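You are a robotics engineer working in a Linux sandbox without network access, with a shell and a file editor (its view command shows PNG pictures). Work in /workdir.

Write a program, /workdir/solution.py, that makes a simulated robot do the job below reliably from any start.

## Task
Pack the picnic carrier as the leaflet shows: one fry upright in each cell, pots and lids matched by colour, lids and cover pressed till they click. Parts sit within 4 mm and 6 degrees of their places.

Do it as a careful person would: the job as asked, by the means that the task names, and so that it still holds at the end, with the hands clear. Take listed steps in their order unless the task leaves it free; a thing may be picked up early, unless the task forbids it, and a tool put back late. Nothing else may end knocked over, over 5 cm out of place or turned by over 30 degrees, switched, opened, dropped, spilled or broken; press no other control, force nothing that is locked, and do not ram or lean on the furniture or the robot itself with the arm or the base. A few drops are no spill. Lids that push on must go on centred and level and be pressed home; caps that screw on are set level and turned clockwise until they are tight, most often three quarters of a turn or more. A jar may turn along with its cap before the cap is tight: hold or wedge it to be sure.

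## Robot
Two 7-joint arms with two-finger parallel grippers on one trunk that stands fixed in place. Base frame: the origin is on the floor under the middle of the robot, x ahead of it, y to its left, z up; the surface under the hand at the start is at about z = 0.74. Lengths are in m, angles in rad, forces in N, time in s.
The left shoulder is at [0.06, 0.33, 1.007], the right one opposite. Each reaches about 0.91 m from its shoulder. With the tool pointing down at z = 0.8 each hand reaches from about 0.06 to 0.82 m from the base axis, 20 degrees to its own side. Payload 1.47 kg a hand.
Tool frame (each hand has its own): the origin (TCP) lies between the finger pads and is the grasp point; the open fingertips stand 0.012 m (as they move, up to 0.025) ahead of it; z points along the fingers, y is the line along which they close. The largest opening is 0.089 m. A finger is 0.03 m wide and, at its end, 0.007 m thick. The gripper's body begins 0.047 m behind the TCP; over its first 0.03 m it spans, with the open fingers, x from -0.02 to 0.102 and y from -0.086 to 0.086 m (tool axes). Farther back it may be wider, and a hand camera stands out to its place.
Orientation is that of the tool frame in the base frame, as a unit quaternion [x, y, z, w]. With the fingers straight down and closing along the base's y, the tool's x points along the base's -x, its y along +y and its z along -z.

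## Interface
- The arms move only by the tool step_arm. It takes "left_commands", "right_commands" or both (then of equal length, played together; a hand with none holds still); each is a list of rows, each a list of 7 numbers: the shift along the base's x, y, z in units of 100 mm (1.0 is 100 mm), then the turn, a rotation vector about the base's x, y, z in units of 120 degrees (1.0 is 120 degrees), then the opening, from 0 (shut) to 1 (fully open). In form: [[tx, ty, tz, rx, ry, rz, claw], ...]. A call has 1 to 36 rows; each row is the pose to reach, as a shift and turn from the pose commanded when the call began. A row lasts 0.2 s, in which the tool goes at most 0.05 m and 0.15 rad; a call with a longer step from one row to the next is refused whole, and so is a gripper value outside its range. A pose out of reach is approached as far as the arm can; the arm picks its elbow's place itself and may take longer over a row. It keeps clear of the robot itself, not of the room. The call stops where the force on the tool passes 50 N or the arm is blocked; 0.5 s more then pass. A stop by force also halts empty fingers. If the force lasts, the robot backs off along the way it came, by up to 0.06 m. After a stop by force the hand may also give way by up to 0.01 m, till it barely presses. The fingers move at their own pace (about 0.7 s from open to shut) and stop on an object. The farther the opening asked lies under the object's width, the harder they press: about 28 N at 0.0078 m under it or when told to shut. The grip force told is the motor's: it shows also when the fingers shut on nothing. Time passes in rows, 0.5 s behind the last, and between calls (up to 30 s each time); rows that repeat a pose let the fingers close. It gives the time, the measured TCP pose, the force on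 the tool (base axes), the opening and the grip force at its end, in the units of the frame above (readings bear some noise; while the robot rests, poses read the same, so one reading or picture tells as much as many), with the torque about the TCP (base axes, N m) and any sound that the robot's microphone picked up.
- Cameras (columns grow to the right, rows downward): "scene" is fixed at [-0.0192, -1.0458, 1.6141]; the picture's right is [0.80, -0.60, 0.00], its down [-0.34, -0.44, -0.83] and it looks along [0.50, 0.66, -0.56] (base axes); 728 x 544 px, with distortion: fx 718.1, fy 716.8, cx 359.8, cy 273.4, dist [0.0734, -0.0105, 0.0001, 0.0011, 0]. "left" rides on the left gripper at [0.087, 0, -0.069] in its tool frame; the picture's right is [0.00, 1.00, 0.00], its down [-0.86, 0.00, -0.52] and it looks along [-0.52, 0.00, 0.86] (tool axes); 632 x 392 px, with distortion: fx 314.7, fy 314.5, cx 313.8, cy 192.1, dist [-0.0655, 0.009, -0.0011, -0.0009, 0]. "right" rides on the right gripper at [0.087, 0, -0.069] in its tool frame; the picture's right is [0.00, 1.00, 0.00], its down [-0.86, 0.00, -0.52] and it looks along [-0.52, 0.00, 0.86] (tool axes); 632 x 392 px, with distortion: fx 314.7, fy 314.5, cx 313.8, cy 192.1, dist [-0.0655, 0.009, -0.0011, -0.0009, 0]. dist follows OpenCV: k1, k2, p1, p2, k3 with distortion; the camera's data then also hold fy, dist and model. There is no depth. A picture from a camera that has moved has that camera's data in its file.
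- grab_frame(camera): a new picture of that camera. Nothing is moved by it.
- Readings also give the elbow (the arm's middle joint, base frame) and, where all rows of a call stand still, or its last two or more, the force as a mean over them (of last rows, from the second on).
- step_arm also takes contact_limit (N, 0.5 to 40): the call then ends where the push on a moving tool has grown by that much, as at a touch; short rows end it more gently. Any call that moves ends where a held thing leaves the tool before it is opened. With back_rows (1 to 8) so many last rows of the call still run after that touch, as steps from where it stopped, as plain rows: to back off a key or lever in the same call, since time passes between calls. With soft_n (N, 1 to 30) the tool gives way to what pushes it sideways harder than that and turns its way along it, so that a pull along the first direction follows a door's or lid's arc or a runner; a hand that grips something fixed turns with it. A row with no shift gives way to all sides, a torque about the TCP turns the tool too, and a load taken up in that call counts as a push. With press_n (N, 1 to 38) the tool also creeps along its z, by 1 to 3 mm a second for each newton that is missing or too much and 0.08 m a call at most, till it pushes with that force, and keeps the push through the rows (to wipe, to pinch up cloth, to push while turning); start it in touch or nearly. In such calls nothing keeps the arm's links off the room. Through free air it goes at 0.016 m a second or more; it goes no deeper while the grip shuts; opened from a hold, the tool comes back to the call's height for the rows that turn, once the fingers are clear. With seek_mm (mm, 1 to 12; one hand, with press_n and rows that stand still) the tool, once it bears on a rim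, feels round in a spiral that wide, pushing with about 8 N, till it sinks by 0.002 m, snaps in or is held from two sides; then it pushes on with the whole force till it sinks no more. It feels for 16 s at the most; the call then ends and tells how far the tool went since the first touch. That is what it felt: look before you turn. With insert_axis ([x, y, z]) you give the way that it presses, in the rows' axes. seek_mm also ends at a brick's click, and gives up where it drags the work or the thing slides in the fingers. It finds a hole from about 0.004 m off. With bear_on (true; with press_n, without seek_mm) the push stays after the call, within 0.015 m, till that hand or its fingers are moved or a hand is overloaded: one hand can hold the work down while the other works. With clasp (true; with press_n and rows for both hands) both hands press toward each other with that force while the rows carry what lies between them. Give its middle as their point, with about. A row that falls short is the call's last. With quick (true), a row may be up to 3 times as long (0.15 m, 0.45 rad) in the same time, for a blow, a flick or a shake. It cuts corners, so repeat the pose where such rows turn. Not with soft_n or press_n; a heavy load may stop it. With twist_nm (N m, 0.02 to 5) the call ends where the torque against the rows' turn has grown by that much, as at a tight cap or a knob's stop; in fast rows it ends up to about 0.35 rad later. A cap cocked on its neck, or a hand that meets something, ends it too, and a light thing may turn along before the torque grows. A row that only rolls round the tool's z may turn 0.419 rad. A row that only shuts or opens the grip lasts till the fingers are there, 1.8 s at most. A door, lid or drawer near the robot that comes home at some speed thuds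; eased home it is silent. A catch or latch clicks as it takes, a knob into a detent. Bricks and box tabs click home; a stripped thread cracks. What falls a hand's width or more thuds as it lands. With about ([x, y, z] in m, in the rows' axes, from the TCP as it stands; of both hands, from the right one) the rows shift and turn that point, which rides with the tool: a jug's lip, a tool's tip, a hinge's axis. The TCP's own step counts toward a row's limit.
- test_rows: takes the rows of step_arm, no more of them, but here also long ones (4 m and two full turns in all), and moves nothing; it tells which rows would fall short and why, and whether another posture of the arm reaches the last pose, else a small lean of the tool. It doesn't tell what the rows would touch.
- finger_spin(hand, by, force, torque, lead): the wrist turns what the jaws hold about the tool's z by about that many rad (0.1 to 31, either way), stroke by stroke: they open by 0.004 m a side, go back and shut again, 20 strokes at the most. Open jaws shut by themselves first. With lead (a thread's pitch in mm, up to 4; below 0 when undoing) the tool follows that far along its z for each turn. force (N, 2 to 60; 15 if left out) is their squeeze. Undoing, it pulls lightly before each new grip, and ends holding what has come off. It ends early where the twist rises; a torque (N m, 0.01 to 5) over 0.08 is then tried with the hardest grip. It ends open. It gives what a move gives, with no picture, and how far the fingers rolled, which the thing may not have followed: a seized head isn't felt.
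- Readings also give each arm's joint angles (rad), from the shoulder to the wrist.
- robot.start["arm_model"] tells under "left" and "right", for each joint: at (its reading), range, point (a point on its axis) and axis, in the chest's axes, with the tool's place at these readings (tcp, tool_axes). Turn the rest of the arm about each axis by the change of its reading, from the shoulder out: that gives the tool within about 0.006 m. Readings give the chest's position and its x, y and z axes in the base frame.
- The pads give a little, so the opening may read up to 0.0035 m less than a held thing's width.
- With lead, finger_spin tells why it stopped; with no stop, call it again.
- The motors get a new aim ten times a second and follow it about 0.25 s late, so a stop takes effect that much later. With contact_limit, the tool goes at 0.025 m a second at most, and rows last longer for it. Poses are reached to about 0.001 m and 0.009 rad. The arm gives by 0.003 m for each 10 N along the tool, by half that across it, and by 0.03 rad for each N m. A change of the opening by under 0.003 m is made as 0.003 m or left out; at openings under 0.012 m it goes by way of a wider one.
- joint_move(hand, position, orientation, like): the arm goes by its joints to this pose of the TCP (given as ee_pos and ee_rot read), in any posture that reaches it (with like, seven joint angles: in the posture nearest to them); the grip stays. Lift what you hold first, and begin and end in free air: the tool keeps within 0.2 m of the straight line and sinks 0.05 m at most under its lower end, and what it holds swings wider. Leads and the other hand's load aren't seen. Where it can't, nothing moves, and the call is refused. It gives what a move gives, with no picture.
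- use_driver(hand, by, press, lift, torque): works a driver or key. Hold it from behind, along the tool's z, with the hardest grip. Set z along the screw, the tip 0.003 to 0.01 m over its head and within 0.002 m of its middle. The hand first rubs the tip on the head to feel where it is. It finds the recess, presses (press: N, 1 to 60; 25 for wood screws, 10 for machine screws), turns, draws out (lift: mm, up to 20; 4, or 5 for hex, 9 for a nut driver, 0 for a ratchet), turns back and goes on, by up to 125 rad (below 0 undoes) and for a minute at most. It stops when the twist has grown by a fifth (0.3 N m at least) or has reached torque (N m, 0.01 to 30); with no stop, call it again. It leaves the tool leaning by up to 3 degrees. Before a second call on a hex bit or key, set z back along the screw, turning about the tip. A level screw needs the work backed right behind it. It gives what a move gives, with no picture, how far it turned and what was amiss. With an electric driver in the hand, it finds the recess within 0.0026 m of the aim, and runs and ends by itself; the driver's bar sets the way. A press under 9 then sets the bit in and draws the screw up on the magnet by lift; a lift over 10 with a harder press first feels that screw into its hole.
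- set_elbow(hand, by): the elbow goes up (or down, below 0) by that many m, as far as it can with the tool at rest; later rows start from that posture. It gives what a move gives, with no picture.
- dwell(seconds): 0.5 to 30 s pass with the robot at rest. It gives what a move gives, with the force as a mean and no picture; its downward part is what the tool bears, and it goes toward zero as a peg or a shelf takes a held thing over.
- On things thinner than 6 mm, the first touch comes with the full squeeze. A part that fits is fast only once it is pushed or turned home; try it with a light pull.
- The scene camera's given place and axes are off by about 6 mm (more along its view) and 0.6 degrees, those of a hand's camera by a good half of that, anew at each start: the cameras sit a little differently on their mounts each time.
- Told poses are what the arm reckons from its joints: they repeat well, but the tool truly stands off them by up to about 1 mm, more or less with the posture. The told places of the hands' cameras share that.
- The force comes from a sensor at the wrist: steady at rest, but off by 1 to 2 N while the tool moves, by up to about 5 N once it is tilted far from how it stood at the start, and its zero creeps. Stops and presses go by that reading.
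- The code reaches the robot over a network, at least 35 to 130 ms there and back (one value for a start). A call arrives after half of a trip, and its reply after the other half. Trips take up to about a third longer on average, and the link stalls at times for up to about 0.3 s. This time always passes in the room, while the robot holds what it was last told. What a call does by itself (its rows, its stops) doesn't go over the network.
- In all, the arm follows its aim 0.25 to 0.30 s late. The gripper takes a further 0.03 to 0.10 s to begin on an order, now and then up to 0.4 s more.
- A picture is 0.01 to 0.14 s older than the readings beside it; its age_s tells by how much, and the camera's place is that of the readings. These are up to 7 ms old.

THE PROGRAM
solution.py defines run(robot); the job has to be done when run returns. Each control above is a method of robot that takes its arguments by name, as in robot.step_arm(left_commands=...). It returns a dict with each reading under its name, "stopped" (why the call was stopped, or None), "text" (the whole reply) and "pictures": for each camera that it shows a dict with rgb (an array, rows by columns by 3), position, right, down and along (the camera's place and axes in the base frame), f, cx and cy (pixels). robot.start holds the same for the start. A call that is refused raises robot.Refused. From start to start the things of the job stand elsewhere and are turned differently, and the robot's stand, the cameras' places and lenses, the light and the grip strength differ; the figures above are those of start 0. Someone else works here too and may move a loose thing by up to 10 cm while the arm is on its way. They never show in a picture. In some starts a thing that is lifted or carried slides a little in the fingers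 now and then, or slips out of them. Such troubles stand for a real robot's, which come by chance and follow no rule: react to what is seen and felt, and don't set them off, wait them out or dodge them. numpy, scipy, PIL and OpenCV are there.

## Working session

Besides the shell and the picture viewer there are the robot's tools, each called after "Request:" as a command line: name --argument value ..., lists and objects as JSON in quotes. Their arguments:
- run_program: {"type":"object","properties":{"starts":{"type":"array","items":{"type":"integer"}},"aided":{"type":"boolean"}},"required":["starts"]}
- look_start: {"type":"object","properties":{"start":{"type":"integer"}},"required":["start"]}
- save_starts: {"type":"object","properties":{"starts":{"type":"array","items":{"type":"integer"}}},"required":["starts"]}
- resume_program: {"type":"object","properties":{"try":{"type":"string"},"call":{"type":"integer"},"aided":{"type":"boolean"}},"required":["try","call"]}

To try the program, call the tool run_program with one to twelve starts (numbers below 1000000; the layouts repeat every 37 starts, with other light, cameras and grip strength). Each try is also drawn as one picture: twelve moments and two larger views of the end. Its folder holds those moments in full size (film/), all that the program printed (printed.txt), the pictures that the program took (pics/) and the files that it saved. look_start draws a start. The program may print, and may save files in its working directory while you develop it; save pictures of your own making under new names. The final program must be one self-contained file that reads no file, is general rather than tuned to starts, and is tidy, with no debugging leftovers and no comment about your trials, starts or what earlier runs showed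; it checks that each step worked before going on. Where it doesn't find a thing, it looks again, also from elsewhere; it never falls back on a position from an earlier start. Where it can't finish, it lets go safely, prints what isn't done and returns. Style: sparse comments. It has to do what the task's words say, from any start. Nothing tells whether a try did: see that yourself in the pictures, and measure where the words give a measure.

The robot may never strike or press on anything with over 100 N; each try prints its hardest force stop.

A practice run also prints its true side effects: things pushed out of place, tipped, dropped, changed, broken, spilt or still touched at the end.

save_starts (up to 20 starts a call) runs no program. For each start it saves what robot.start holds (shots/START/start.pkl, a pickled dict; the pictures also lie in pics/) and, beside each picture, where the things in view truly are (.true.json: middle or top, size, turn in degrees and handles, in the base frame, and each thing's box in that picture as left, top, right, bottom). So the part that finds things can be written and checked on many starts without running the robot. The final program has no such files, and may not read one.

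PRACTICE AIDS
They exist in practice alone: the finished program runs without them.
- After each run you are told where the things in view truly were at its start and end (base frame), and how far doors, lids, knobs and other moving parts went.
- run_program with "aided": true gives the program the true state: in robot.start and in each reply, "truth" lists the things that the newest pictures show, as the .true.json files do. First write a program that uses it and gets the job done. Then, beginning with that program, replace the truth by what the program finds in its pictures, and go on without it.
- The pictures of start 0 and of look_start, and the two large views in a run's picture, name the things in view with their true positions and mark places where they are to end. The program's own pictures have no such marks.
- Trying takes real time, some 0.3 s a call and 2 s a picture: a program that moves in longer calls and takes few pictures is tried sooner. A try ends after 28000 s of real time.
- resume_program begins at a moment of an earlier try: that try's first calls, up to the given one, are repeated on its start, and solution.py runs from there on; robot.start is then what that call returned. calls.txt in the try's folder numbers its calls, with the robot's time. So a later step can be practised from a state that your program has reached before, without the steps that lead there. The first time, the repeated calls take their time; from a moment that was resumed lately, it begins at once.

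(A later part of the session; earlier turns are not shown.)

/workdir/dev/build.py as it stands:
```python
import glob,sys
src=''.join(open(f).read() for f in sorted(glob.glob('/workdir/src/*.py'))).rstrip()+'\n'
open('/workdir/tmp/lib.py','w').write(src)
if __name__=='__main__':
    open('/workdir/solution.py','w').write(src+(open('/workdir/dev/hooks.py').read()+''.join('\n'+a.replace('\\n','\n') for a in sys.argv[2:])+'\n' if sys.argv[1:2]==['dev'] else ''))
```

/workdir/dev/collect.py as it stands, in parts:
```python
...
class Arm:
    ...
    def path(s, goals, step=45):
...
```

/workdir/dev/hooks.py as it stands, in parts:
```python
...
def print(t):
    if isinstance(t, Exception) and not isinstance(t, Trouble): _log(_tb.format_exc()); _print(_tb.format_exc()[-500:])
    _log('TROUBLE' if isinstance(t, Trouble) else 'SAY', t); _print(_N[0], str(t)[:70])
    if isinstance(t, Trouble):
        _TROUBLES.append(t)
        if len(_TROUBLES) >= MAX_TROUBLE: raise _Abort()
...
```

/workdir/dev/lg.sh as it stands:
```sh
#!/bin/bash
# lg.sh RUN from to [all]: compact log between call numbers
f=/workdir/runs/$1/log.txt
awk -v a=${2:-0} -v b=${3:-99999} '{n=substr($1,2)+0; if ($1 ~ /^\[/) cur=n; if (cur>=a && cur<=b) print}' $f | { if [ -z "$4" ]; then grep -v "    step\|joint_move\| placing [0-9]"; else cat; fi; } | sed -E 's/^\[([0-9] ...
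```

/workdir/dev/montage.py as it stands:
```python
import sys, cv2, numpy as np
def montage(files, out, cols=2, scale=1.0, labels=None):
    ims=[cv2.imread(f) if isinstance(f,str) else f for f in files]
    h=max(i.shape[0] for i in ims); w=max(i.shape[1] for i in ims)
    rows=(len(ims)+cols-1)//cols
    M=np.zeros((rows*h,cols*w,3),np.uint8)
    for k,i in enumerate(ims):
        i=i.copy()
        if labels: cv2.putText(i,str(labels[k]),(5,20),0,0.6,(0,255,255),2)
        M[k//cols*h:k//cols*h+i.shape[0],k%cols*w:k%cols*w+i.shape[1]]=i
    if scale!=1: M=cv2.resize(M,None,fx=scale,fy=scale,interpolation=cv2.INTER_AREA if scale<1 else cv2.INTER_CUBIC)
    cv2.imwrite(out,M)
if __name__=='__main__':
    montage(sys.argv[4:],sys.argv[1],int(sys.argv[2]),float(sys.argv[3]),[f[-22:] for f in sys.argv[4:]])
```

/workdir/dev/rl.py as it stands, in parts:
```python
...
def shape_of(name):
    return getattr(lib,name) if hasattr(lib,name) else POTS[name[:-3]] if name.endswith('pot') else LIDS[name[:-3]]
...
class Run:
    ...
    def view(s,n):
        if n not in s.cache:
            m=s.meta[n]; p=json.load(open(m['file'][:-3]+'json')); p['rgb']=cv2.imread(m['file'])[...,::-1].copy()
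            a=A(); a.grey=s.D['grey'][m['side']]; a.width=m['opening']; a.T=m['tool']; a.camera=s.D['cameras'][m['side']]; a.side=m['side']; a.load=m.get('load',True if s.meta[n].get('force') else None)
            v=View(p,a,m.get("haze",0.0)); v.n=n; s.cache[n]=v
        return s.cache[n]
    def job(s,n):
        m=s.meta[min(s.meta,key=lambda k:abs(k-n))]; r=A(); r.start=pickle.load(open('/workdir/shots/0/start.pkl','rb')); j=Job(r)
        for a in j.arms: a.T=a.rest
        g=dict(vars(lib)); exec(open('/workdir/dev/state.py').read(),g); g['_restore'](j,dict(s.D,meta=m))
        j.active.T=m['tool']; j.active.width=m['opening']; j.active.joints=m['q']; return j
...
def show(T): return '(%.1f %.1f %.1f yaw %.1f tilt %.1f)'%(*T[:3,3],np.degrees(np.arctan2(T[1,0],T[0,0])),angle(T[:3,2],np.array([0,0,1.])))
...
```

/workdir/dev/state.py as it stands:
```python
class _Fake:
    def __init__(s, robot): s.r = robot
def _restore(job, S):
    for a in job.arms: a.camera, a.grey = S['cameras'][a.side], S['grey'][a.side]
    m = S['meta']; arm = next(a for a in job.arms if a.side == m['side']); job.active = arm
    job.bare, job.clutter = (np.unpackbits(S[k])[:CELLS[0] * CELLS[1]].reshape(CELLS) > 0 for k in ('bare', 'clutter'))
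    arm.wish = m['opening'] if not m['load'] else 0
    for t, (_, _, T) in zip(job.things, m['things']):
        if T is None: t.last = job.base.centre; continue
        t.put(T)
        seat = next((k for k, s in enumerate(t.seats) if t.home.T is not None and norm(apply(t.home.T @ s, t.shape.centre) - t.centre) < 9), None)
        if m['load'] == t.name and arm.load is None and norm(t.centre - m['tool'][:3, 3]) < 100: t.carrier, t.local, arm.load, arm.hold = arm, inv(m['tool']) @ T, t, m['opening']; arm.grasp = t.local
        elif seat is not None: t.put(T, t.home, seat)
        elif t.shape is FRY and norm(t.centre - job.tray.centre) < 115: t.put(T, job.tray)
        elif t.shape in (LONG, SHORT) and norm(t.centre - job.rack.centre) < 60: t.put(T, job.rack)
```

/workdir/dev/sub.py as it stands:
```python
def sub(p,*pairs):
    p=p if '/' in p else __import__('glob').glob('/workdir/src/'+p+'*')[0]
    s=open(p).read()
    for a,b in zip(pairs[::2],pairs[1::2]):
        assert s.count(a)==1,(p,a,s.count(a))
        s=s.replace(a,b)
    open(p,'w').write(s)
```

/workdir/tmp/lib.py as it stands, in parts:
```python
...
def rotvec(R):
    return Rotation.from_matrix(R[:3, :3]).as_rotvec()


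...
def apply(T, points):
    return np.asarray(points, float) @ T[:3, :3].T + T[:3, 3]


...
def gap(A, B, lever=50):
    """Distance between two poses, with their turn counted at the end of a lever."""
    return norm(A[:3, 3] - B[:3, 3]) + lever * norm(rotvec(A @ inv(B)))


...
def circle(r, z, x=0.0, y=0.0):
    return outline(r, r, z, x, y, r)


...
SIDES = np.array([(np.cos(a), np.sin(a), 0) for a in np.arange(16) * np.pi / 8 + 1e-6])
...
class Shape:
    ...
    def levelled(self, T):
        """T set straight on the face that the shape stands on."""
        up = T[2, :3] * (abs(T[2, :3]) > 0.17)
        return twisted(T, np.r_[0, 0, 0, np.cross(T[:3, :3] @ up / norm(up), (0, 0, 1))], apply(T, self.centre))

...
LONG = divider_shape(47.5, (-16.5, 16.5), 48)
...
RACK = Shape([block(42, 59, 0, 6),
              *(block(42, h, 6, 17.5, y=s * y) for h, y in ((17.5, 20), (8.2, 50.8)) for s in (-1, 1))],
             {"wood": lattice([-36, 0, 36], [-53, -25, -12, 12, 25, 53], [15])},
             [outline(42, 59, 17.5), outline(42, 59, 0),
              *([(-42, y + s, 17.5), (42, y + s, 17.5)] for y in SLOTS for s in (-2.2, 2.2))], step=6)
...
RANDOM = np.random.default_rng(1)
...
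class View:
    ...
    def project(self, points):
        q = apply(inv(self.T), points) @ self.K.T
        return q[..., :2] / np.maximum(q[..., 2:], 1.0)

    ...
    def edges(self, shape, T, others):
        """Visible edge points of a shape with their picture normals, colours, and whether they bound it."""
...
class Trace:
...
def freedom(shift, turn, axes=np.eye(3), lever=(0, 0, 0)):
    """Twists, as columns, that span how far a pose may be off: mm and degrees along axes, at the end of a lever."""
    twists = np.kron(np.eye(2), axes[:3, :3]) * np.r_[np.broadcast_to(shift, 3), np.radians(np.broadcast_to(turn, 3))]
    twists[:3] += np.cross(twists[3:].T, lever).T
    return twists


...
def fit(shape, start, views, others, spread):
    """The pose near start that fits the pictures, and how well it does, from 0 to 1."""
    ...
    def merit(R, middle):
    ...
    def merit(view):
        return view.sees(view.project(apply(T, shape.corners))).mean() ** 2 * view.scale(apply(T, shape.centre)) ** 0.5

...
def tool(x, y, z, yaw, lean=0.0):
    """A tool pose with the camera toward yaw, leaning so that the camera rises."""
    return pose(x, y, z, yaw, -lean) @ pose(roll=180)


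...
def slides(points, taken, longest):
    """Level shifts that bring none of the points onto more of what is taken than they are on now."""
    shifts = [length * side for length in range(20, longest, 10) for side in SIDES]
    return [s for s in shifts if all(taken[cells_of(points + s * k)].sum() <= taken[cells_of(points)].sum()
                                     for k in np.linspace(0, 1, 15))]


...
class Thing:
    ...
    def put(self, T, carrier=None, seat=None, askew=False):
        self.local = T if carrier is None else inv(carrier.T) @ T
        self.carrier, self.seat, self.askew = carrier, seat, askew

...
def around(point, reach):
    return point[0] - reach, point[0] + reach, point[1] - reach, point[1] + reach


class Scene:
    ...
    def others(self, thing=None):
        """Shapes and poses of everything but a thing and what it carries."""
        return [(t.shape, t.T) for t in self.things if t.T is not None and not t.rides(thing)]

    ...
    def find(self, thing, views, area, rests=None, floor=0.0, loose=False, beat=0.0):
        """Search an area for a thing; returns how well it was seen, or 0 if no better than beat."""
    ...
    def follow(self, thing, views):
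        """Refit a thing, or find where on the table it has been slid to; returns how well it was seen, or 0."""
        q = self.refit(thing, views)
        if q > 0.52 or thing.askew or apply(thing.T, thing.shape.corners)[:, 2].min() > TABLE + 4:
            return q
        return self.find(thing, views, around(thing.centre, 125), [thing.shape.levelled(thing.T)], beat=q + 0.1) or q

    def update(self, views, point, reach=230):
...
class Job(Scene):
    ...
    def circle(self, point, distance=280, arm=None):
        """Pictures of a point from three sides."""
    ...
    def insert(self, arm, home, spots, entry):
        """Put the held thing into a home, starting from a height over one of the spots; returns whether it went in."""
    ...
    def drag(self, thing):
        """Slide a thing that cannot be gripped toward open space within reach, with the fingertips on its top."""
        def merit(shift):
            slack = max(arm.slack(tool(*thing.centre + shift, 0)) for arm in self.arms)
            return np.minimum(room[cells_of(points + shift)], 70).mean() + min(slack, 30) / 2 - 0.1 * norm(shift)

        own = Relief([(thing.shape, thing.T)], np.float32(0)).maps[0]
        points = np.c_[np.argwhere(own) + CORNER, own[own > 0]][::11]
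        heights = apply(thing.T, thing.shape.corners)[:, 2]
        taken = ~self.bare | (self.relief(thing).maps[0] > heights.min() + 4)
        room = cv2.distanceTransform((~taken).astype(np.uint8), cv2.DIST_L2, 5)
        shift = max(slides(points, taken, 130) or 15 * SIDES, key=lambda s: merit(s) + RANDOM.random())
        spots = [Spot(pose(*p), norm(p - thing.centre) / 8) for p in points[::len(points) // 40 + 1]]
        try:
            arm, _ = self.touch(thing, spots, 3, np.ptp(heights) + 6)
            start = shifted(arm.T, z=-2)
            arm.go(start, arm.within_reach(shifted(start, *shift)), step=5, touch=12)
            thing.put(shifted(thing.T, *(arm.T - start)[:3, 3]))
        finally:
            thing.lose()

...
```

```bash
cd /workdir && sed -n 245,285p src/10_geometry.py; W=230 dev/lg.sh 045_start377 547 580 all | head -60; ls runs/045_start377 runs/045_start377/film | head -40
```

```text
LONG = divider_shape(47.5, (-16.5, 16.5), 48)
SHORT = divider_shape(31, (0,), 2)
DIVIDERS = LONG, SHORT
SHAKER = Shape([drum(17, 0, 66)], {"green": lathe((14, 62), (7, 65))[::6], "beige": lathe((12, 12))[::6]},
               [circle(17, 52)], lathe((16.5, 0), (17, 1), (17, 62.3), (13.5, 66)), rests=LYING, spin=0, step=4)
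ICE = Shape([block(27, 10, 0, 62, r=4)], {"blue": lattice([-23, 0, 23], [-7, 7], [5, 31, 58])},
            hull=pillow(27, 10, 0, 62, 4), rests=((0, 0), (0, 90), (90, 0)), ends=True, step=4)
HOLDER = Shape([block(50, 33.5, 0, 4), *frame(51, 34.5, 2.6, 1, 50)],
               {"red": lattice([-47, -16, 16, 47], [-31, 31], [5, 46])},
               [outline(51, 34.5, 50), outline(48.8, 32.3, 50), outline(50.6, 34.1, 1), *posts(51, 34.5, 4, 50)],
               rests=((0, 0), (0, 90), (90, 0), (0, 180)), step=6)
FRY = Shape([block(9.6, 10.2, 0, 76, r=3)], {"gold": lattice([-6, 6], [-6, 6], [5, 27, 49, 71])},
            hull=pillow(9.1, 9.3, 0.5, 75.5, 3.5), rests=((90, 0), (0, 0)), spin=90, ends=True, step=4)
# A fry is a wedge whose only parallel faces lie across its x; these are the radii of its end, every 10 degrees.
FRY_END = [9.4, 9.5, 9.7, 10.2, 10.9, 11.5, 11.6, 11.4, 10.2, 9.3, 9.0, 8.9, 9.1, 9.7, 10.5, 11.0, 10.7, 10.0,
           10.0, 10.4, 10.7, 10.7, 10.9, 10.2, 9.5, 9.2, 9.2, 9.3, 9.8, 11.1, 11.6, 11.0, 10.8, 9.9, 9.3, 9.2]
HANDLE = Shape([block(38.4, 7.5, 82, 104.5, r=2)], {"teal": lattice(np.linspace(-33, 33, 8), [-4, 4], [97])},
               hull=pillow(38.4, 7.5, 82.5, 104.5, 2.5))
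COVER = Shape([*HANDLE.solids, *frame(89.1, 70.1, 3.1, 0, 11.5)],
              {"teal": np.vstack([HANDLE.paint["teal"], pieces(outline(88, 69, 6), 30)[:, :3]])},
              [outline(hx, hx - 19, z) for hx in (89.1, 86) for z in (0, 11.5)], HANDLE.hull,
              clear=[*frame(88.7, 69.7, 2.7, 0, 81.7), block(88.7, 69.7, 79, 81.7)],
              rests=((0, 0), (0, 90), (90, 0), (0, 160)))
SLOTS = 40, 0, -40
RACK = Shape([block(42, 59, 0, 6),
              *(block(42, h, 6, 17.5, y=s * y) for h, y in ((17.5, 20), (8.2, 50.8)) for s in (-1, 1))],
             {"wood": lattice([-36, 0, 36], [-53, -25, -12, 12, 25, 53], [15])},
             [outline(42, 59, 17.5), outline(42, 59, 0),
              *([(-42, y + s, 17.5), (42, y + s, 17.5)] for y in SLOTS for s in (-2.2, 2.2))], step=6)
RAILS = -75.8, -31.8, 31.8, 75.8
TRAY = Shape([block(105, 71, 0, 2), *frame(114, 80, 8, 0, 12.5), *(block(3.5, 70, 0, 12.5, x) for x in RAILS)],
             {"steel": pieces(outline(105, 71, 10), 22)[:, :3]},
             [outline(114, 80, 12.5, r=18), *([(x + s, 15, 12), (x + s, 60, 12)] for x in RAILS for s in (-2.6, 2.6))],
             step=10)
LEAFLET = Shape([block(2, 212, -3, 303, x=2)],
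                {"white": np.vstack([lattice([0], np.linspace(-200, 200, 12), [10]),
                                     lattice([0], [-204, 204], [50, 100, 150])])},
                [[(0, -212, 303), (0, -212, 0), (0, 212, 0), (0, 212, 303)]], rests=((30, 0),), spin=360, step=10)


def tip_depth(opening):
547 step r 2 [612.1 -271 768.3] F [-0.6, 0.8, 2.3] w 0.0499 q [-0.2 0.9 0.3 1.4 0.2 1.3 0.7] 
547 took w 49.9 q [-0.2 0.9 0.3 1.4 0.2 1.3 0.7]
548 step r 5 [611.1 -270.9 783.4] F [-0.4, 0.8, -0.5] w 0.0499 q [-0.2 0.8 0.3 1.4 0.2 1.3 0.7] 
548 placing 16.0 lean 60 bear -44 slack 92 seat None drop 0.0
549 step r 4 [612.4 -270.6 789.8] F [-0.5, 0.8, -0.3] w 0.0499 q [-0.2 0.8 0.3 1.4 0.2 1.3 0.7] 
550 step r 22 [636.8 145 818] F [-1.2, 0.8, -1.4] w 0.0499 q [1.1 0.9 -0.3 1.4 -1.3 0.6 2.1] 
551 step r 3 [637.8 144 817.6] F [-1.3, 0.7, -1.0] w 0.0499 q [1.1 0.9 -0.3 1.4 -1.3 0.6 2.1] 
553 grip LONG q 0.73 d [-0.2 0.3 0.2] 
553 refit RACK q 0.64 d [2.8 0.1 0] 
553 placing 16.0 lean 60 bear -44 slack 90 seat None drop 0.0
554 step r 3 [640.9 145.4 817.8] F [-1.5, 1.1, -1.0] w 0.0499 q [1.1 0.9 -0.3 1.4 -1.3 0.6 2.1] 
555 step r 12 [640.9 146.8 806.5] F [-1.3, 0.8, -0.3] w 0.0499 q [1.1 1 -0.3 1.4 -1.3 0.6 2.1] stopped in row 7 (right hand): the force on the tool changed by as much as was asked; the 
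555 descend short 15.3
556 step r 3 [640.9 145.8 812.7] F [-1.0, 0.9, -0.9] w 0.0499 q [1.1 1 -0.3 1.4 -1.3 0.6 2.1] 
556 placing 16.0 lean 60 bear -44 slack 90 seat None drop 0.0
558 grip LONG q 0.68 d [0.1 0.2 0.1] r [0 -0.9 0] 
558 grip LONG q 0.66 d [-0.3 0.1 0.6] r [0 -1.2 0] 
558 refit RACK q 0.72 d [4.5 -0.4 0] 
558 placing 16.1 lean 61 bear -44 slack 86 seat None drop 0.0
559 step r 3 [644 145.5 812.3] F [-1.1, 0.6, -1.2] w 0.0499 q [1.1 1 -0.3 1.4 -1.3 0.6 2.1] 
560 step r 11 [644 145.8 806.1] F [-1.3, 0.9, -0.2] w 0.0499 q [1.1 1 -0.4 1.4 -1.3 0.6 2.1] stopped in row 6 (right hand): the force on the tool changed by as much as was asked; the 
560 descend short 15.7
561 step r 3 [643.9 145.1 812.1] F [-1.3, 0.7, -1.2] w 0.0499 q [1.1 1 -0.3 1.4 -1.3 0.6 2.1] 
561 placing 16.1 lean 61 bear -44 slack 86 seat None drop 0.0
563 grip LONG q 0.73 d [0 0.3 0.1] r [0 -1.1 0.1] 
563 refit RACK q 0.71 d [2.9 0 0] 
563 placing 16.1 lean 61 bear -44 slack 85 seat None drop 0.0
564 step r 3 [649.1 145.6 812.7] F [-1.2, 0.7, -1.2] w 0.0499 q [1.1 1 -0.3 1.4 -1.3 0.6 2.1] 
565 step r 11 [649.8 145.9 806.1] F [-0.9, 0.8, 0.2] w 0.0499 q [1.1 1 -0.4 1.3 -1.3 0.6 2.1] stopped in row 6 (right hand): the force on the tool changed by as much as was asked; the 
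565 descend short 15.7
566 step r 3 [648.9 145.4 811.2] F [-1.0, 1.0, -0.9] w 0.0499 q [1.1 1 -0.4 1.4 -1.3 0.6 2.1] 
566 placing 16.1 lean 61 bear -44 slack 85 seat None drop 0.0
568 grip LONG q 0.62 d [0.2 0.1 -0.4] r [0 -1.7 0] 
568 grip LONG q 0.68 d [-0.8 0 1] r [0 -2.5 0] 
568 refit RACK q 0.73 d [5.1 -0.2 0] 
568 placing NONE
568 placing NONE
568 insert False
568 placing NONE
568 insert False
568 placing 0.9 lean -28 bear -49 slack 86 seat None drop 2.0
569 step r 4 [648.9 144.8 826.3] F [-0.9, 0.8, -1.0] w 0.0499 q [1.1 1 -0.4 1.4 -1.3 0.6 2.1] 
570 step r 22 [616.2 -219.4 830.5] F [-0.5, 0.5, 0.0] w 0.0 q [-0.2 0.6 0.3 1.7 0.2 1 0.7] stopped in row 20 (right hand): the held thing left the tool; the commanded pose is now th
570 TROUBLE the long divider left the fingers
571 step r 5 [615.6 -219.3 855.3] F [-0.5, 0.9, -0.2] w 0.0 q [-0.2 0.5 0.3 1.7 0.2 1 0.7] 
571 RECOVER long divider
572 step r 14 [626.1 -282.6 928.6] F [-0.8, 1.0, -0.2] w 0.0 q [0 0.4 0.1 1.7 0 1.1 1.6] 
573 step r 2 [626.1 -282.6 928.6] F [-0.5, 1.0, -0.4] w 0.0888 q [0 0.4 0.1 1.7 0 1.1 1.6] 
576 step r 20 [669.2 -211.2 932.9] F [-0.8, 1.1, -0.3] w 0.0888 q [-0.1 0.5 0.3 1.5 -0.2 1.1 0.1] 
579 step r 20 [600.7 -163.5 928.3] F [-0.8, 0.8, 0.0] w 0.0888 q [-0.3 0.4 0.7 1.7 -0.3 1.1 -1.4] 
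runs/045_start377:
calls.txt
chart.png
dev.pkl
film
film.png
log.txt
pics
printed.txt
solution.py

runs/045_start377/film:
00_0s.png
01_58s.png
02_111s.png
03_161s.png
04_255s.png
05_391s.png
06_596s.png
07_778s.png
08_962s.png
09_1131s.png
10_1392s.png
11_1666s.png
```

```bash
cd /workdir && cat dev/rl.py | head -70; python dev/build.py dev >/dev/null; cat > tmp/t1.py <<'E'
import sys; sys.path[:0]=['dev','tmp']
from rl import *
R=Run('045_start377')
for f in R.fits:
    if f['who']=='grip' and f['shape']=='LONG' and 550<f['n']<700:
        v=R.view(f['views'][-1]); others=[(shape_of(s),t) for s,t in f['others']] if 'shape_of' in globals() else R.job(f['n']).others(R.job(f['n']).long)
        out=[]
        for sp in 1.5,4,10:
            T,q=fit(LONG,f['T'],[v],others,freedom((1.3,.6,1.3),(.6,sp,.6),v.tool))
            out.append('%.2f r%s'%(q,(v.tool[:3,:3].T@np.degrees(rotvec(T@inv(f['T'])))).round(1)))
        print(f['n'],out)
E
python tmp/t1.py 2>&1 | tail -20
```

```text
"""offline loader of a dev run: R=Run(folder); R.view(n); R.fits"""
import sys,glob,json,pickle,os; sys.path[:0]=['/workdir/dev','/workdir/tmp']
import build
from lib import *
import lib
from montage import montage
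np.set_printoptions(suppress=True,precision=1,linewidth=200)
def shape_of(name):
    return getattr(lib,name) if hasattr(lib,name) else POTS[name[:-3]] if name.endswith('pot') else LIDS[name[:-3]]
class A: pass
class Run:
    def __init__(s,folder):
        s.folder=folder if os.path.exists(folder) else '/workdir/runs/'+folder
        s.D=pickle.load(open(s.folder+'/dev.pkl','rb')); s.fits=s.D['fits']
        files=sorted((f for f in glob.glob(s.folder+'/pics/*.png') if not os.path.basename(f).startswith('000_') and 'scene' not in f),key=lambda f:int(os.path.basename(f).split('_')[0]))
        s.meta={m['n']:dict(m,file=f) for m,f in zip(s.D['meta'],files[-len(s.D['meta']):])}; s.cache={}
    def view(s,n):
        if n not in s.cache:
            m=s.meta[n]; p=json.load(open(m['file'][:-3]+'json')); p['rgb']=cv2.imread(m['file'])[...,::-1].copy()
            a=A(); a.grey=s.D['grey'][m['side']]; a.width=m['opening']; a.T=m['tool']; a.camera=s.D['cameras'][m['side']]; a.side=m['side']; a.load=m.get('load',True if s.meta[n].get('force') else None)
            v=View(p,a,m.get("haze",0.0)); v.n=n; s.cache[n]=v
        return s.cache[n]
    def job(s,n):
        m=s.meta[min(s.meta,key=lambda k:abs(k-n))]; r=A(); r.start=pickle.load(open('/workdir/shots/0/start.pkl','rb')); j=Job(r)
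        for a in j.arms: a.T=a.rest
        g=dict(vars(lib)); exec(open('/workdir/dev/state.py').read(),g); g['_restore'](j,dict(s.D,meta=m))
        j.active.T=m['tool']; j.active.width=m['opening']; j.active.joints=m['q']; return j
    def things(s,n): return [(shape_of(sh),T) for _,sh,T in s.meta[n]['things'] if T is not None]
def show(T): return '(%.1f %.1f %.1f yaw %.1f tilt %.1f)'%(*T[:3,3],np.degrees(np.arctan2(T[1,0],T[0,0])),angle(T[:3,2],np.array([0,0,1.])))
def draw(v,things=(),others=(),crop=False,size=632,gain=1.2,text=''):
    uv=np.vstack([np.zeros((0,2))]+[v.project(v.edges(s,T,[o for o in others if o[1] is not T])[0]) for s,T in things])
    if crop:
        al=np.vstack([v.project(apply(T,s.corners)) for s,T in things]); c=(al.max(0)+al.min(0))/2; h=np.ptp(al,axis=0).max()/2*1.15+6; k=size/(2*h); o=c-h; W=H=size
    else: k=size/632; o=np.zeros(2); W,H=size,int(392*k)
    im=cv2.warpAffine(v.rgb[...,::-1].copy(),np.array([[k,0,-o[0]*k],[0,k,-o[1]*k]]),(W,H),flags=cv2.INTER_CUBIC); im=np.clip(im*gain,0,255).astype(np.uint8)
    for p in (uv-o)*k: cv2.circle(im,tuple((p*16).astype(int).tolist()),14,(255,0,255),-1,cv2.LINE_AA,4)
    cv2.putText(im,text or str(v.n),(4,14),0,0.5,(0,0,255),1,cv2.LINE_AA)
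    return im
if __name__=='__main__':
    # rl.py RUN cols size n[:fit] ...   n:f draws the fits made on that picture, n:a all things
    R=Run(sys.argv[1]); ims=[]
    for a in sys.argv[4:]:
        n,*k=a.split(':'); n=min(R.meta,key=lambda m:abs(m-int(n))); v=R.view(n)
        if k==['a']: th=R.things(n); ims.append(draw(v,th,th,size=int(sys.argv[3])))
        elif k:
            F=[f for f in R.fits if n in f['views'] and (k[0]=='f' or k[0] in f['shape'] or k[0] in f['who'])]
            F=list({f['shape']:f for f in F}.values())
            im=draw(v,size=int(sys.argv[3]))
            for f in F:
                uv=v.project(v.edges(shape_of(f['shape']),f['U'],[(shape_of(s),T) for s,T in f['others']])[0])*int(sys.argv[3])/632
                for p in uv: cv2.circle(im,tuple((p*16).astype(int).tolist()),14,(255,0,255),-1,cv2.LINE_AA,4)
            ims.append(im)
        else: ims.append(draw(v,size=int(sys.argv[3])))
    c=int(sys.argv[2]); ims+=[ims[0]*0]*(-len(ims)%c)
    cv2.imwrite('/workdir/tmp/o.png',np.vstack([np.hstack(ims[i:i+c]) for i in range(0,len(ims),c)]))
607 ['0.64 r[ 0.  -1.   0.1]', '0.65 r[-0.  -1.2  0.1]', '0.66 r[-0.  -1.2  0.1]']
607 ['0.64 r[ 0.  -1.   0.1]', '0.65 r[-0.  -1.2  0.1]', '0.66 r[-0.  -1.2  0.1]']
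612 ['0.41 r[-0.  -0.4  0. ]', '0.70 r[ 0.  -2.6  0.1]', '0.71 r[ 0.  -2.6  0.1]']
612 ['0.44 r[-0.  -0.5  0. ]', '0.71 r[ 0.  -2.6  0.1]', '0.71 r[ 0.  -2.6  0.1]']
634 ['0.69 r[ 0.  -0.3  0.1]', '0.70 r[ 0.  -0.4  0.1]', '0.70 r[ 0.  -0.4  0.1]']
634 ['0.69 r[ 0.  -0.3  0.1]', '0.70 r[ 0.  -0.4  0.1]', '0.70 r[ 0.  -0.4  0.1]']
639 ['0.68 r[ 0.  -0.4  0.1]', '0.68 r[ 0.  -0.4  0.1]', '0.68 r[ 0.  -0.5  0.1]']
639 ['0.68 r[ 0.  -0.4  0.1]', '0.68 r[ 0.  -0.4  0.1]', '0.68 r[ 0.  -0.5  0.1]']
644 ['0.67 r[ 0.  -1.   0.1]', '0.69 r[ 0.  -1.2  0.1]', '0.69 r[ 0.  -1.2  0.1]']
644 ['0.67 r[ 0.  -1.   0.1]', '0.69 r[ 0.  -1.2  0.1]', '0.69 r[ 0.  -1.2  0.1]']
649 ['0.57 r[-0.  -1.6  0. ]', '0.65 r[ 0.  -2.   0.1]', '0.66 r[ 0.  -2.   0.1]']
649 ['0.57 r[-0.  -1.6 -0. ]', '0.65 r[ 0.  -2.   0.1]', '0.66 r[ 0.  -2.   0.1]']
671 ['0.64 r[-0.   0.1  0.1]', '0.63 r[-0.   0.2  0.1]', '0.63 r[-0.   0.1  0.1]']
671 ['0.64 r[-0.   0.1  0.1]', '0.63 r[-0.   0.1  0.1]', '0.63 r[-0.   0.1  0.1]']
676 ['0.60 r[-0.1 -0.5  0.1]', '0.63 r[-0.  -0.6  0.1]', '0.63 r[-0.  -0.6  0.1]']
676 ['0.60 r[-0.1 -0.5  0.1]', '0.62 r[-0.  -0.6  0.1]', '0.62 r[-0.1 -0.6  0.1]']
681 ['0.49 r[-0.1 -0.3  0. ]', '0.60 r[-0.1 -2.2  0. ]', '0.60 r[-0.1 -2.2  0. ]']
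681 ['0.59 r[-0.  -1.8 -0. ]', '0.60 r[-0.1 -2.2  0. ]', '0.61 r[-0.1 -2.2  0. ]']
686 ['0.57 r[-0.  -1.9 -0. ]', '0.60 r[-0.1 -2.3  0. ]', '0.60 r[-0.1 -2.3  0. ]']
686 ['0.57 r[-0.  -1.9 -0. ]', '0.60 r[-0.1 -2.3  0. ]', '0.60 r[-0.1 -2.3  0. ]']
```

```bash
cd /workdir && cat > tmp/t1.py <<'E'
import sys; sys.path[:0]=['dev','tmp']
from rl import *
R=Run('045_start377')
ns=sorted({f['n'] for f in R.fits if f['who']=='grip' and f['shape']=='LONG' and f['n']>550})
print(ns)
ims=[]
for n in ns[0],ns[1],634,671:
    v=R.view(n); F={f['shape']:f for f in R.fits if f['n']==n}
    L=F['LONG']['U']; K=F['RACK']['U']
    low=apply(L,LONG.corners); low=low[low[:,2]<low[:,2].min()+3]
    print(n,'low in rack',apply(inv(K),low).round(1).tolist(), show(K))
    c=v.project(low).mean(0); k=3.2; o=c-[110,70]
    im=cv2.warpAffine(v.rgb[...,::-1].copy(),np.array([[k,0,-o[0]*k],[0,k,-o[1]*k]]),(700,450),flags=cv2.INTER_CUBIC)
    im2=im.copy()
    for s,T,col,oth in (LONG,L,(255,0,255),[]),(RACK,K,(0,255,0),[(LONG,L)]):
        for p in (v.project(v.edges(s,T,oth)[0])-o)*k: cv2.circle(im2,tuple((p*16).astype(int).tolist()),20,col,-1,cv2.LINE_AA,4)
    ims.append(np.hstack([im,im2]))
cv2.imwrite('tmp/o.png',np.vstack(ims[:3]))
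E
python tmp/t1.py 2>&1 | tail -20
```

```text
[553, 558, 563, 568, 597, 602, 607, 612, 634, 639, 644, 649, 671, 676, 681, 686, 708, 713, 717, 722, 744, 749, 754, 759, 763, 768, 772, 779, 799, 804, 809, 813, 816, 820, 824, 828, 833, 838, 843, 875, 877]
553 low in rack [[-26.6, 43.9, 29.6], [-26.6, 40.9, 29.6], [-26.6, 43.9, 29.6], [23.4, 44.2, 29.5], [23.4, 41.2, 29.5], [23.4, 44.2, 29.5]] (707.2 139.4 740.0 yaw 85.0 tilt 0.0)
558 low in rack [[-24.8, 46.0, 24.5], [-24.8, 43.0, 24.4], [-24.8, 46.0, 24.5], [25.2, 46.1, 24.5], [25.2, 43.1, 24.4], [25.2, 46.1, 24.5]] (711.7 139.0 740.0 yaw 84.7 tilt 0.0)
634 low in rack [[-25.4, 45.1, 27.4], [-25.4, 42.1, 27.3], [-25.4, 45.1, 27.4], [24.6, 45.0, 27.2], [24.6, 42.0, 27.1], [24.6, 45.0, 27.2]] (740.1 139.2 740.0 yaw 83.9 tilt 0.0)
671 low in rack [[-25.3, 44.2, 27.8], [-25.2, 41.2, 27.8], [-25.3, 44.2, 27.8], [24.7, 44.6, 27.8], [24.8, 41.6, 27.8], [24.7, 44.6, 27.8]] (756.3 138.9 740.0 yaw 83.6 tilt 0.0)
```

View /workdir/tmp/o.png

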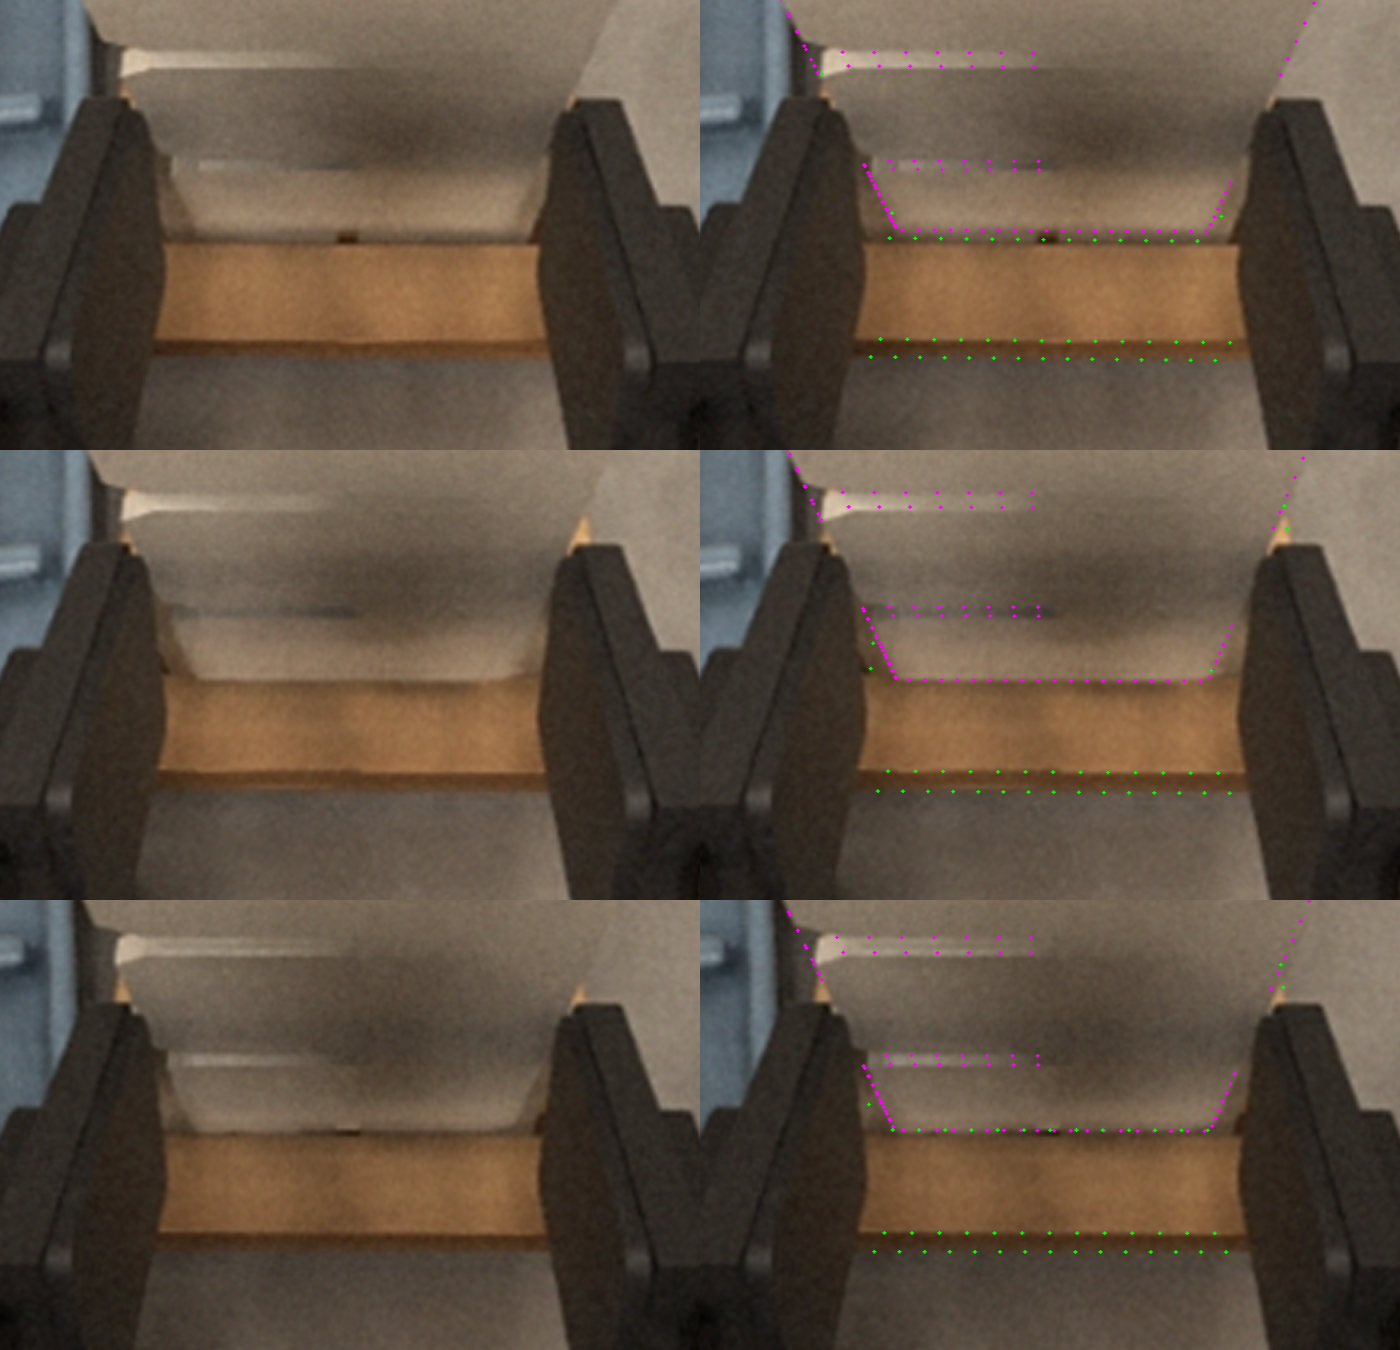

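```bash
cd /workdir && grep -n "def hunches" -A42 src/20_vision.py; grep -n "def search" -A22 src/20_vision.py; grep -n "class Shape" -A62 src/10_geometry.py; grep -n "def apart" -A8 src/*.py; grep -h "search RACK" runs/044_start377/log.txt runs/045_start377/log.txt | head -5
```

```text
259:def hunches(shape, views, others, area, stances, table):
260-    """Poses in an area (x0, x1, y0, y1) and in the given stances at which the colours suggest the shape."""
261-    step, pad = shape.step, int(shape.radius / shape.step) + 4
262-    count = (10 if shape.colour in ("white", "card") else 2) + 2 * len(stances)
263-    xs, ys = (np.arange(area[k] - pad * step, area[k + 1] + pad * step, step) for k in (0, 2))
264-    grid = np.stack(np.meshgrid(xs, ys, 0, indexing="ij"), -1).reshape(-1, 3)
265-
266-    @cache
267-    def layer(name, z):
268-        points, total, seen = grid + (0, 0, z), 0, 0.1
269-        for view in views:
270-            uv = view.project(points)
271-            sees = view.sees(uv)
272-            blur = int(np.clip(0.5 * step * view.scale(np.median(points[sees], 0)), 1, 8)) if sees.any() else 1
273-            match = view.lookup(view.colour(name, blur), uv) * sees / 255
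274-            sees[match > 0.2] = view.visible(points[match > 0.2], others)
275-            total, seen = total + match * sees, seen + sees
276-        return (total / seen).astype(np.float32).reshape(len(xs), len(ys))
277-
278-    def agreement(name, points):
279-        cells = np.clip(np.round(points[:, :2] / step).astype(int) + pad, 0, 2 * pad)
280-        return sum(layer(name, round(z / 7) * 7)[i:len(xs) - 2 * pad + i, j:len(ys) - 2 * pad + j]
281-                   for (i, j), z in zip(cells, points[:, 2])) / len(points)
282-
283-    found, on_table = [], table[cells_of(grid)].reshape(len(xs), len(ys))[pad:-pad, pad:-pad] | ~table.any()
284-    for stance in stances:
285-        for T in turns(shape, shifted(stance, *-apply(stance, shape.centre)[:2])):
286-            score = sum(agreement(name, lit(shape, name, T)) for name in shape.paint) / len(shape.paint)
287-            score -= (0.95 if shape.colour in ("white", "card") else 0.7) * agreement(shape.colour, surround(shape, T))
288-            tops = np.argwhere((score == cv2.dilate(score, np.ones((5, 5)))) & (score > 0.08) & on_table)
289-            tops = sorted(tops, key=lambda top: -score[tuple(top)])[:2 * count]
290-            found += [(score[i, j], shifted(T, xs[i + pad], ys[j + pad])) for i, j in tops]
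291-    best = []
292-    for _, T in sorted(found, key=lambda f: -f[0]):
293-        if all(apart(shape, T, other) > 3 * step for other in best) and not intrudes(shape, T, others):
294-            best.append(T)
295-        if len(best) == count:
296-            break
297-    return best
298-
299-
300-def scatter(shape, views, others, area, ground):
301-    """Poses of a plate in an area, in any stance over a map of the ground, whose rim runs along stray edges."""
391:def search(shape, views, others, guesses, loose):
392-    """The pose of a shape near one of the guesses that fits the pictures best, and how well it does."""
393-    def refit(T):
394-        close = best_views(shape, T, views)
395-        T, q = fit(shape, T, close, others, spread)
396-        shown = max(view.visible(apply(T, shape.corners), others).mean() for view in close)
397-        return T, q * ramp(shown, 0.15, 0.4) * (not intrudes(shape, T, others))
398-
399-    slop = 1.6 * shape.step
400-    turn = 1.3 * np.degrees(slop / shape.radius)
401-    spread = freedom(slop, 1.5 * turn) if loose else freedom((slop, slop, 1), (0, 0, turn))
402-    found = [(None, 0.0)]
403-    for T in guesses:
404-        found.append(refit(T))
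405-        if found[-1][1] > 0.75 and len(shape.rests) == 1 and not loose:
406-            break
407-    found += [refit(T) for T, q in sorted(found, key=lambda f: -f[1])[:2] if 0.25 < q < 0.75]
408-    return max(found, key=lambda f: f[1])
409-
410-
411-def fry_end(view, T):
412-    """The pose of a fry's end near T, seen from straight above, and how far its outline is off that of a fry."""
413-    _, green, blue = cv2.split(cv2.GaussianBlur(view.rgb, (0, 0), 0.8) / view.arm.grey)
130:class Shape:
131-    """A rigid thing: its solids, the edges that show, and where it has which colour."""
132-
133-    def __init__(self, solids, paint, lines=(), hull=None, clear=(), rests=((0, 0),), spin=180, ends=False, step=5.0):
134-        self.solids = [*solids, *clear]
135-        self.colour = next(iter(paint))
136-        self.paint, self.hull, self.spin, self.ends, self.step = paint, hull, spin, ends, step
137-        self.rests = [pose(pitch=pitch, roll=roll) for pitch, roll in rests]
138-        self.prisms = [np.vstack([outline(hx, hy, z, x, y, r) for z in (z0, z1)])
139-                       for x, y, hx, hy, z0, z1, r in self.solids]
140-        self.corners = np.vstack(self.prisms)
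141-        self.centre = (self.corners.max(0) + self.corners.min(0)) / 2
142-        self.half = self.corners.max(0) - self.centre
143-        self.radius = norm(self.corners - self.centre, axis=1).max()
144-        self.bounds = np.array([(prism @ PLANES.T).max(0) - 0.35 - 0.02 * solid[6]
145-                                for prism, solid in zip(self.prisms, self.solids)])
146-        self.opaque, self.members = len(solids), [(self, np.eye(4))]
147-        lines = [line if isinstance(line, tuple) else (line, self.colour) for line in lines]
148-        marks = [(pieces(np.array(line, float), max(3.0, self.radius / 16)), colour) for line, colour in lines]
149-        self.lines = np.vstack([np.zeros((0, 6))] + [m for m, _ in marks])
150-        self.line_colours = np.array([colour for m, colour in marks for _ in m], "U8")
151-        self.twins = [pose(yaw=a) for a in range(0, 360, spin or 15)]
152-        self.twins += [twisted(T, np.array([0, 0, 0, np.pi, 0, 0]), self.centre) for T in self.twins if ends]
153-
154-    def hides(self, T, points, eye, clear=False):
155-        """Which points the shape at T hides from the eye, counting its clear parts or not."""
156-        out = np.zeros(len(points), bool)
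157-        back = inv(T)
158-        start, ray = apply(back, points), apply(back, eye) - apply(back, points)
159-        ray /= norm(ray, axis=1)[:, None]
160-        along = np.maximum(((self.centre - start) * ray).sum(1), 0)
161-        near = norm(start + ray * along[:, None] - self.centre, axis=1) < self.radius
162-        rate = (ray[near] @ PLANES.T)[:, None] + 1e-12
163-        t = (self.bounds[:None if clear else self.opaque] - (start[near] @ PLANES.T)[:, None]) / rate
164-        enter, leave = np.where(rate < 0, t, 0.3).max(2), np.where(rate > 0, t, 1e9).min(2)
165-        out[near] = (enter < leave).any(1)
166-        return out
167-
168-    def holds(self, T, points):
169-        """Which points lie inside the shape at T."""
170-        return ((apply(inv(T), points) @ PLANES.T)[:, None] < self.bounds).all(2).any(1)
171-
172-    def resting(self, T, floor):
173-        return shifted(T, z=floor - apply(T, self.corners)[:, 2].min())
174-
175-    def set_at(self, T, x, y, floor):
176-        return self.resting(shifted(T, *((x, y) - apply(T, self.centre)[:2])), floor)
177-
178-    def levelled(self, T):
179-        """T set straight on the face that the shape stands on."""
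180-        up = T[2, :3] * (abs(T[2, :3]) > 0.17)
181-        return twisted(T, np.r_[0, 0, 0, np.cross(T[:3, :3] @ up / norm(up), (0, 0, 1))], apply(T, self.centre))
182-
183-    def joined(self, members):
184-        """This shape together with others that sit in it."""
185-        whole = copy(self)
186-        whole.members = self.members + members
187-        whole.paint = self.paint | {part.colour: apply(local, part.paint[part.colour])
188-                                    for part, local in members if part.colour != "white"}
189-        return whole
190-
191-    def chunks(self, T):
192-        """Convex clouds that make up the shape at T, cut short where it slopes."""
src/20_vision.py:374:def apart(shape, A, B):
src/20_vision.py-375-    """Roughly how far the farthest point of a shape lies between two poses that may differ by its symmetry."""
src/20_vision.py-376-    def turn(k):
src/20_vision.py-377-        return norm(A[:3, k] - B[:3, k]), norm(A[:3, k] + B[:3, k])
src/20_vision.py-378-
src/20_vision.py-379-    tilt = min(turn(2)) if shape.ends else turn(2)[0]
src/20_vision.py-380-    spin = 0 if shape.spin < 180 else min(turn(0)) if shape.spin == 180 else turn(0)[0]
src/20_vision.py-381-    return norm(apply(A, shape.centre) - apply(B, shape.centre)) + max(tilt, spin) * shape.radius
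src/20_vision.py-382-
[66 105s]    search RACK 8 4 q 0.66 (786.7 103.1 740.0 yaw 80.1 tilt 0.0)
[374 675s]    search RACK 3 4 q 0.61 (795.7 100.8 740.0 yaw -100.5 tilt 0.0)
[501 700s]    search RACK 3 4 q 0.58 (704.5 139.3 740.1 yaw 85.2 tilt 0.0)
[713 1195s]    search RACK 1 4 q 0.35 (796.0 135.9 740.0 yaw 82.8 tilt 0.0)
[768 1315s]    search RACK 1 4 q 0.23 (825.4 155.3 740.0 yaw 173.3 tilt 0.0)
```

```bash
cd /workdir && grep -n "def slides" -A14 src/*.py; grep -n "def gap" -A5 src/*.py; grep -n "def turns" -A6 src/*.py; cat dev/sub.py
```

```text
src/40_plan.py:192:def slides(points, taken, longest):
src/40_plan.py-193-    """Level shifts that bring none of the points onto more of what is taken than they are on now."""
src/40_plan.py-194-    shifts = [length * side for length in range(20, longest, 10) for side in SIDES]
src/40_plan.py-195-    return [s for s in shifts if all(taken[cells_of(points + s * k)].sum() <= taken[cells_of(points)].sum()
src/40_plan.py-196-                                     for k in np.linspace(0, 1, 15))]
src/40_plan.py-197-
src/40_plan.py-198-
src/40_plan.py-199-def route(arm, goal, relief, cloud, cruise):
src/40_plan.py-200-    """Poses on an arch over everything between the tool and its goal, with the cloud no lower than cruise midway."""
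src/40_plan.py-201-    start, end = arm.coordinates(arm.T), arm.coordinates(goal)
src/40_plan.py-202-    length = norm(end[:2] - start[:2])
src/40_plan.py-203-    share = np.linspace(0, 1, int(max(length / 20, (abs(end[5] - start[5]) + norm(end[3:5] - start[3:5])) / 0.12)) + 2)
src/40_plan.py-204-    tools = np.array([arm.posed(start + (end - start) * s) for s in share])
src/40_plan.py-205-    for _ in range(3):
src/40_plan.py-206-        low = np.array([apply(T, cloud)[:, 2].min() for T in tools])
src/10_geometry.py:67:def gap(A, B, lever=50):
src/10_geometry.py-68-    """Distance between two poses, with their turn counted at the end of a lever."""
src/10_geometry.py-69-    return norm(A[:3, 3] - B[:3, 3]) + lever * norm(rotvec(A @ inv(B)))
src/10_geometry.py-70-
src/10_geometry.py-71-
src/10_geometry.py-72-def block(hx, hy, z0, z1, x=0.0, y=0.0, r=0.0):
src/20_vision.py:362:def turns(shape, stance):
src/20_vision.py-363-    upright = abs(stance[2, 2]) > 0.99
src/20_vision.py-364-    if shape is LEAFLET:
src/20_vision.py-365-        yaws = np.arange(-24, 25, 4)
src/20_vision.py-366-    elif upright and not shape.spin:
src/20_vision.py-367-        yaws = [0]
src/20_vision.py-368-    else:
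def sub(p,*pairs):
    p=p if '/' in p else __import__('glob').glob('/workdir/src/'+p+'*')[0]
    s=open(p).read()
    for a,b in zip(pairs[::2],pairs[1::2]):
        assert s.count(a)==1,(p,a,s.count(a))
        s=s.replace(a,b)
    open(p,'w').write(s)
```

```bash
cd /workdir && cp -r src tmp/src_bak6 && python - <<'E'
import sys; sys.path.insert(0,'dev')
from sub import sub
sub('50','''        return self.find(thing, views, around(thing.centre, 125), [thing.shape.levelled(thing.T)], beat=q + 0.1) or q
''','''        before = thing.shape.levelled(thing.T)
        if better := self.find(thing, views, around(thing.centre, 125), [before], beat=q + 0.1):
            thing.put(min((thing.T @ twin for twin in thing.shape.twins), key=lambda T: gap(T, before, 1e3)))
        return better or q
''')
sub('60','''        shift = max(slides(points, taken, 130) or 15 * SIDES, key=lambda s: merit(s) + RANDOM.random())
''','''        # What a thing leans on may come along.
        shifts = slides(points, taken, 45 if thing.askew else 130)
        shift = max(shifts or 15 * SIDES, key=lambda s: merit(s) + RANDOM.random())
''')
E
grep -n "RECOVER\|DRAG\|TROUBLE" runs/044_start377/log.txt | head; python dev/res.py 044_start377 436 'MAX_TROUBLE=9' 'UNTIL("short")'
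```

```text
293:[216 414s] TROUBLE the grip on the shaker missed
295:[217 416s] RECOVER shaker
303:[227 433s] RECOVERED (618.2 -248.5 739.9 yaw -0.1 tilt 0.0) 17.6s
345:[255 477s] TROUBLE the ice pack left the fingers
347:[256 478s] RECOVER ice pack
359:[266 497s] RECOVERED (629.0 47.5 740.1 yaw 175.8 tilt 0.0) 18.7s
375:[277 515s] TROUBLE the ice pack left the fingers
377:[278 516s] RECOVER ice pack
390:[288 537s] RECOVERED (628.6 48.1 740.1 yaw 174.2 tilt 0.0) 20.3s
494:[363 658s] TROUBLE the long divider left the fingers
resume at call 435 left None
```

Request:
resume_program --try "044_start377" --call 435

```text
start 377: the program ran to its end; ended at 1660 s after 372 calls; force stops 0; side effects: none; picture: runs/046_start377/film.png
truly, at the start (base frame, m): carrier base middle [0.698, -0.093, 0.754], turned -85.0 degrees; mayonnaise pot middle [0.761, -0.34, 0.761], turned -102.0 degrees; horseradish pot middle [0.645, -0.376, 0.761], turned -102.0 degrees; mustard pot middle [0.665, -0.239, 0.761], turned -139.0 degrees; ice pack middle [0.627, 0.048, 0.771], turned -2.0 degrees; parmesan shaker middle [0.573, -0.174, 0.773], turned -28.0 degrees; fry holder middle [0.545, -0.052, 0.765], turned -102.0 degrees; long divider middle [0.825, 0.096, 0.771], turned -100.0 degrees; short divider middle [0.786, 0.103, 0.771], turned -100.0 degrees; short divider middle [0.746, 0.11, 0.771], turned -100.0 degrees; zucchini fry middle [0.605, 0.298, 0.762], turned -82.0 degrees; zucchini fry middle [0.609, 0.257, 0.762], turned -89.0 degrees; zucchini fry middle [0.613, 0.207, 0.762], turned -83.0 degrees; zucchini fry middle [0.712, 0.311, 0.762], turned -87.0 degrees; zucchini fry middle [0.717, 0.261, 0.762], turned -81.0 degrees; zucchini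 fry middle [0.72, 0.218, 0.762], turned -85.0 degrees
truly, at the end (base frame, m): carrier base middle [0.656, -0.043, 0.754], turned -85.0 degrees; mayonnaise pot middle [0.688, 0.015, 0.767], turned -127.0 degrees; horseradish pot middle [0.694, -0.039, 0.767], turned -81.0 degrees; mustard pot middle [0.699, -0.094, 0.767], turned -134.0 degrees; ice pack middle [0.659, -0.096, 0.777], turned -85.0 degrees; parmesan shaker middle [0.622, -0.1, 0.779], turned -20.0 degrees; fry holder middle [0.625, -0.015, 0.771], turned 95.0 degrees; long divider middle [0.609, -0.27, 0.741], turned -180.0 degrees; short divider middle [0.77, 0.113, 0.771], turned -104.0 degrees; short divider middle [0.731, 0.123, 0.771], turned -104.0 degrees; zucchini fry middle [0.605, 0.298, 0.762], turned -82.0 degrees; zucchini fry middle [0.609, 0.257, 0.762], turned -89.0 degrees; zucchini fry middle [0.613, 0.207, 0.762], turned -83.0 degrees; zucchini fry middle [0.712, 0.311, 0.762], turned -87.0 degrees; zucchini fry middle [0.717, 0.261, 0.762], turned -81.0 degrees; zucchini fry middle [0.72, 0.218, 0.762], turned -85.0 degrees
485 the long divider is not to be seen
533 the long divider is not to be seen
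586 the long divider is not to be seen
643 no grip on the long divider
779 the long divider left the fingers
807 not done: long divider, short divider, short divider, fry, fry, fry, f
```

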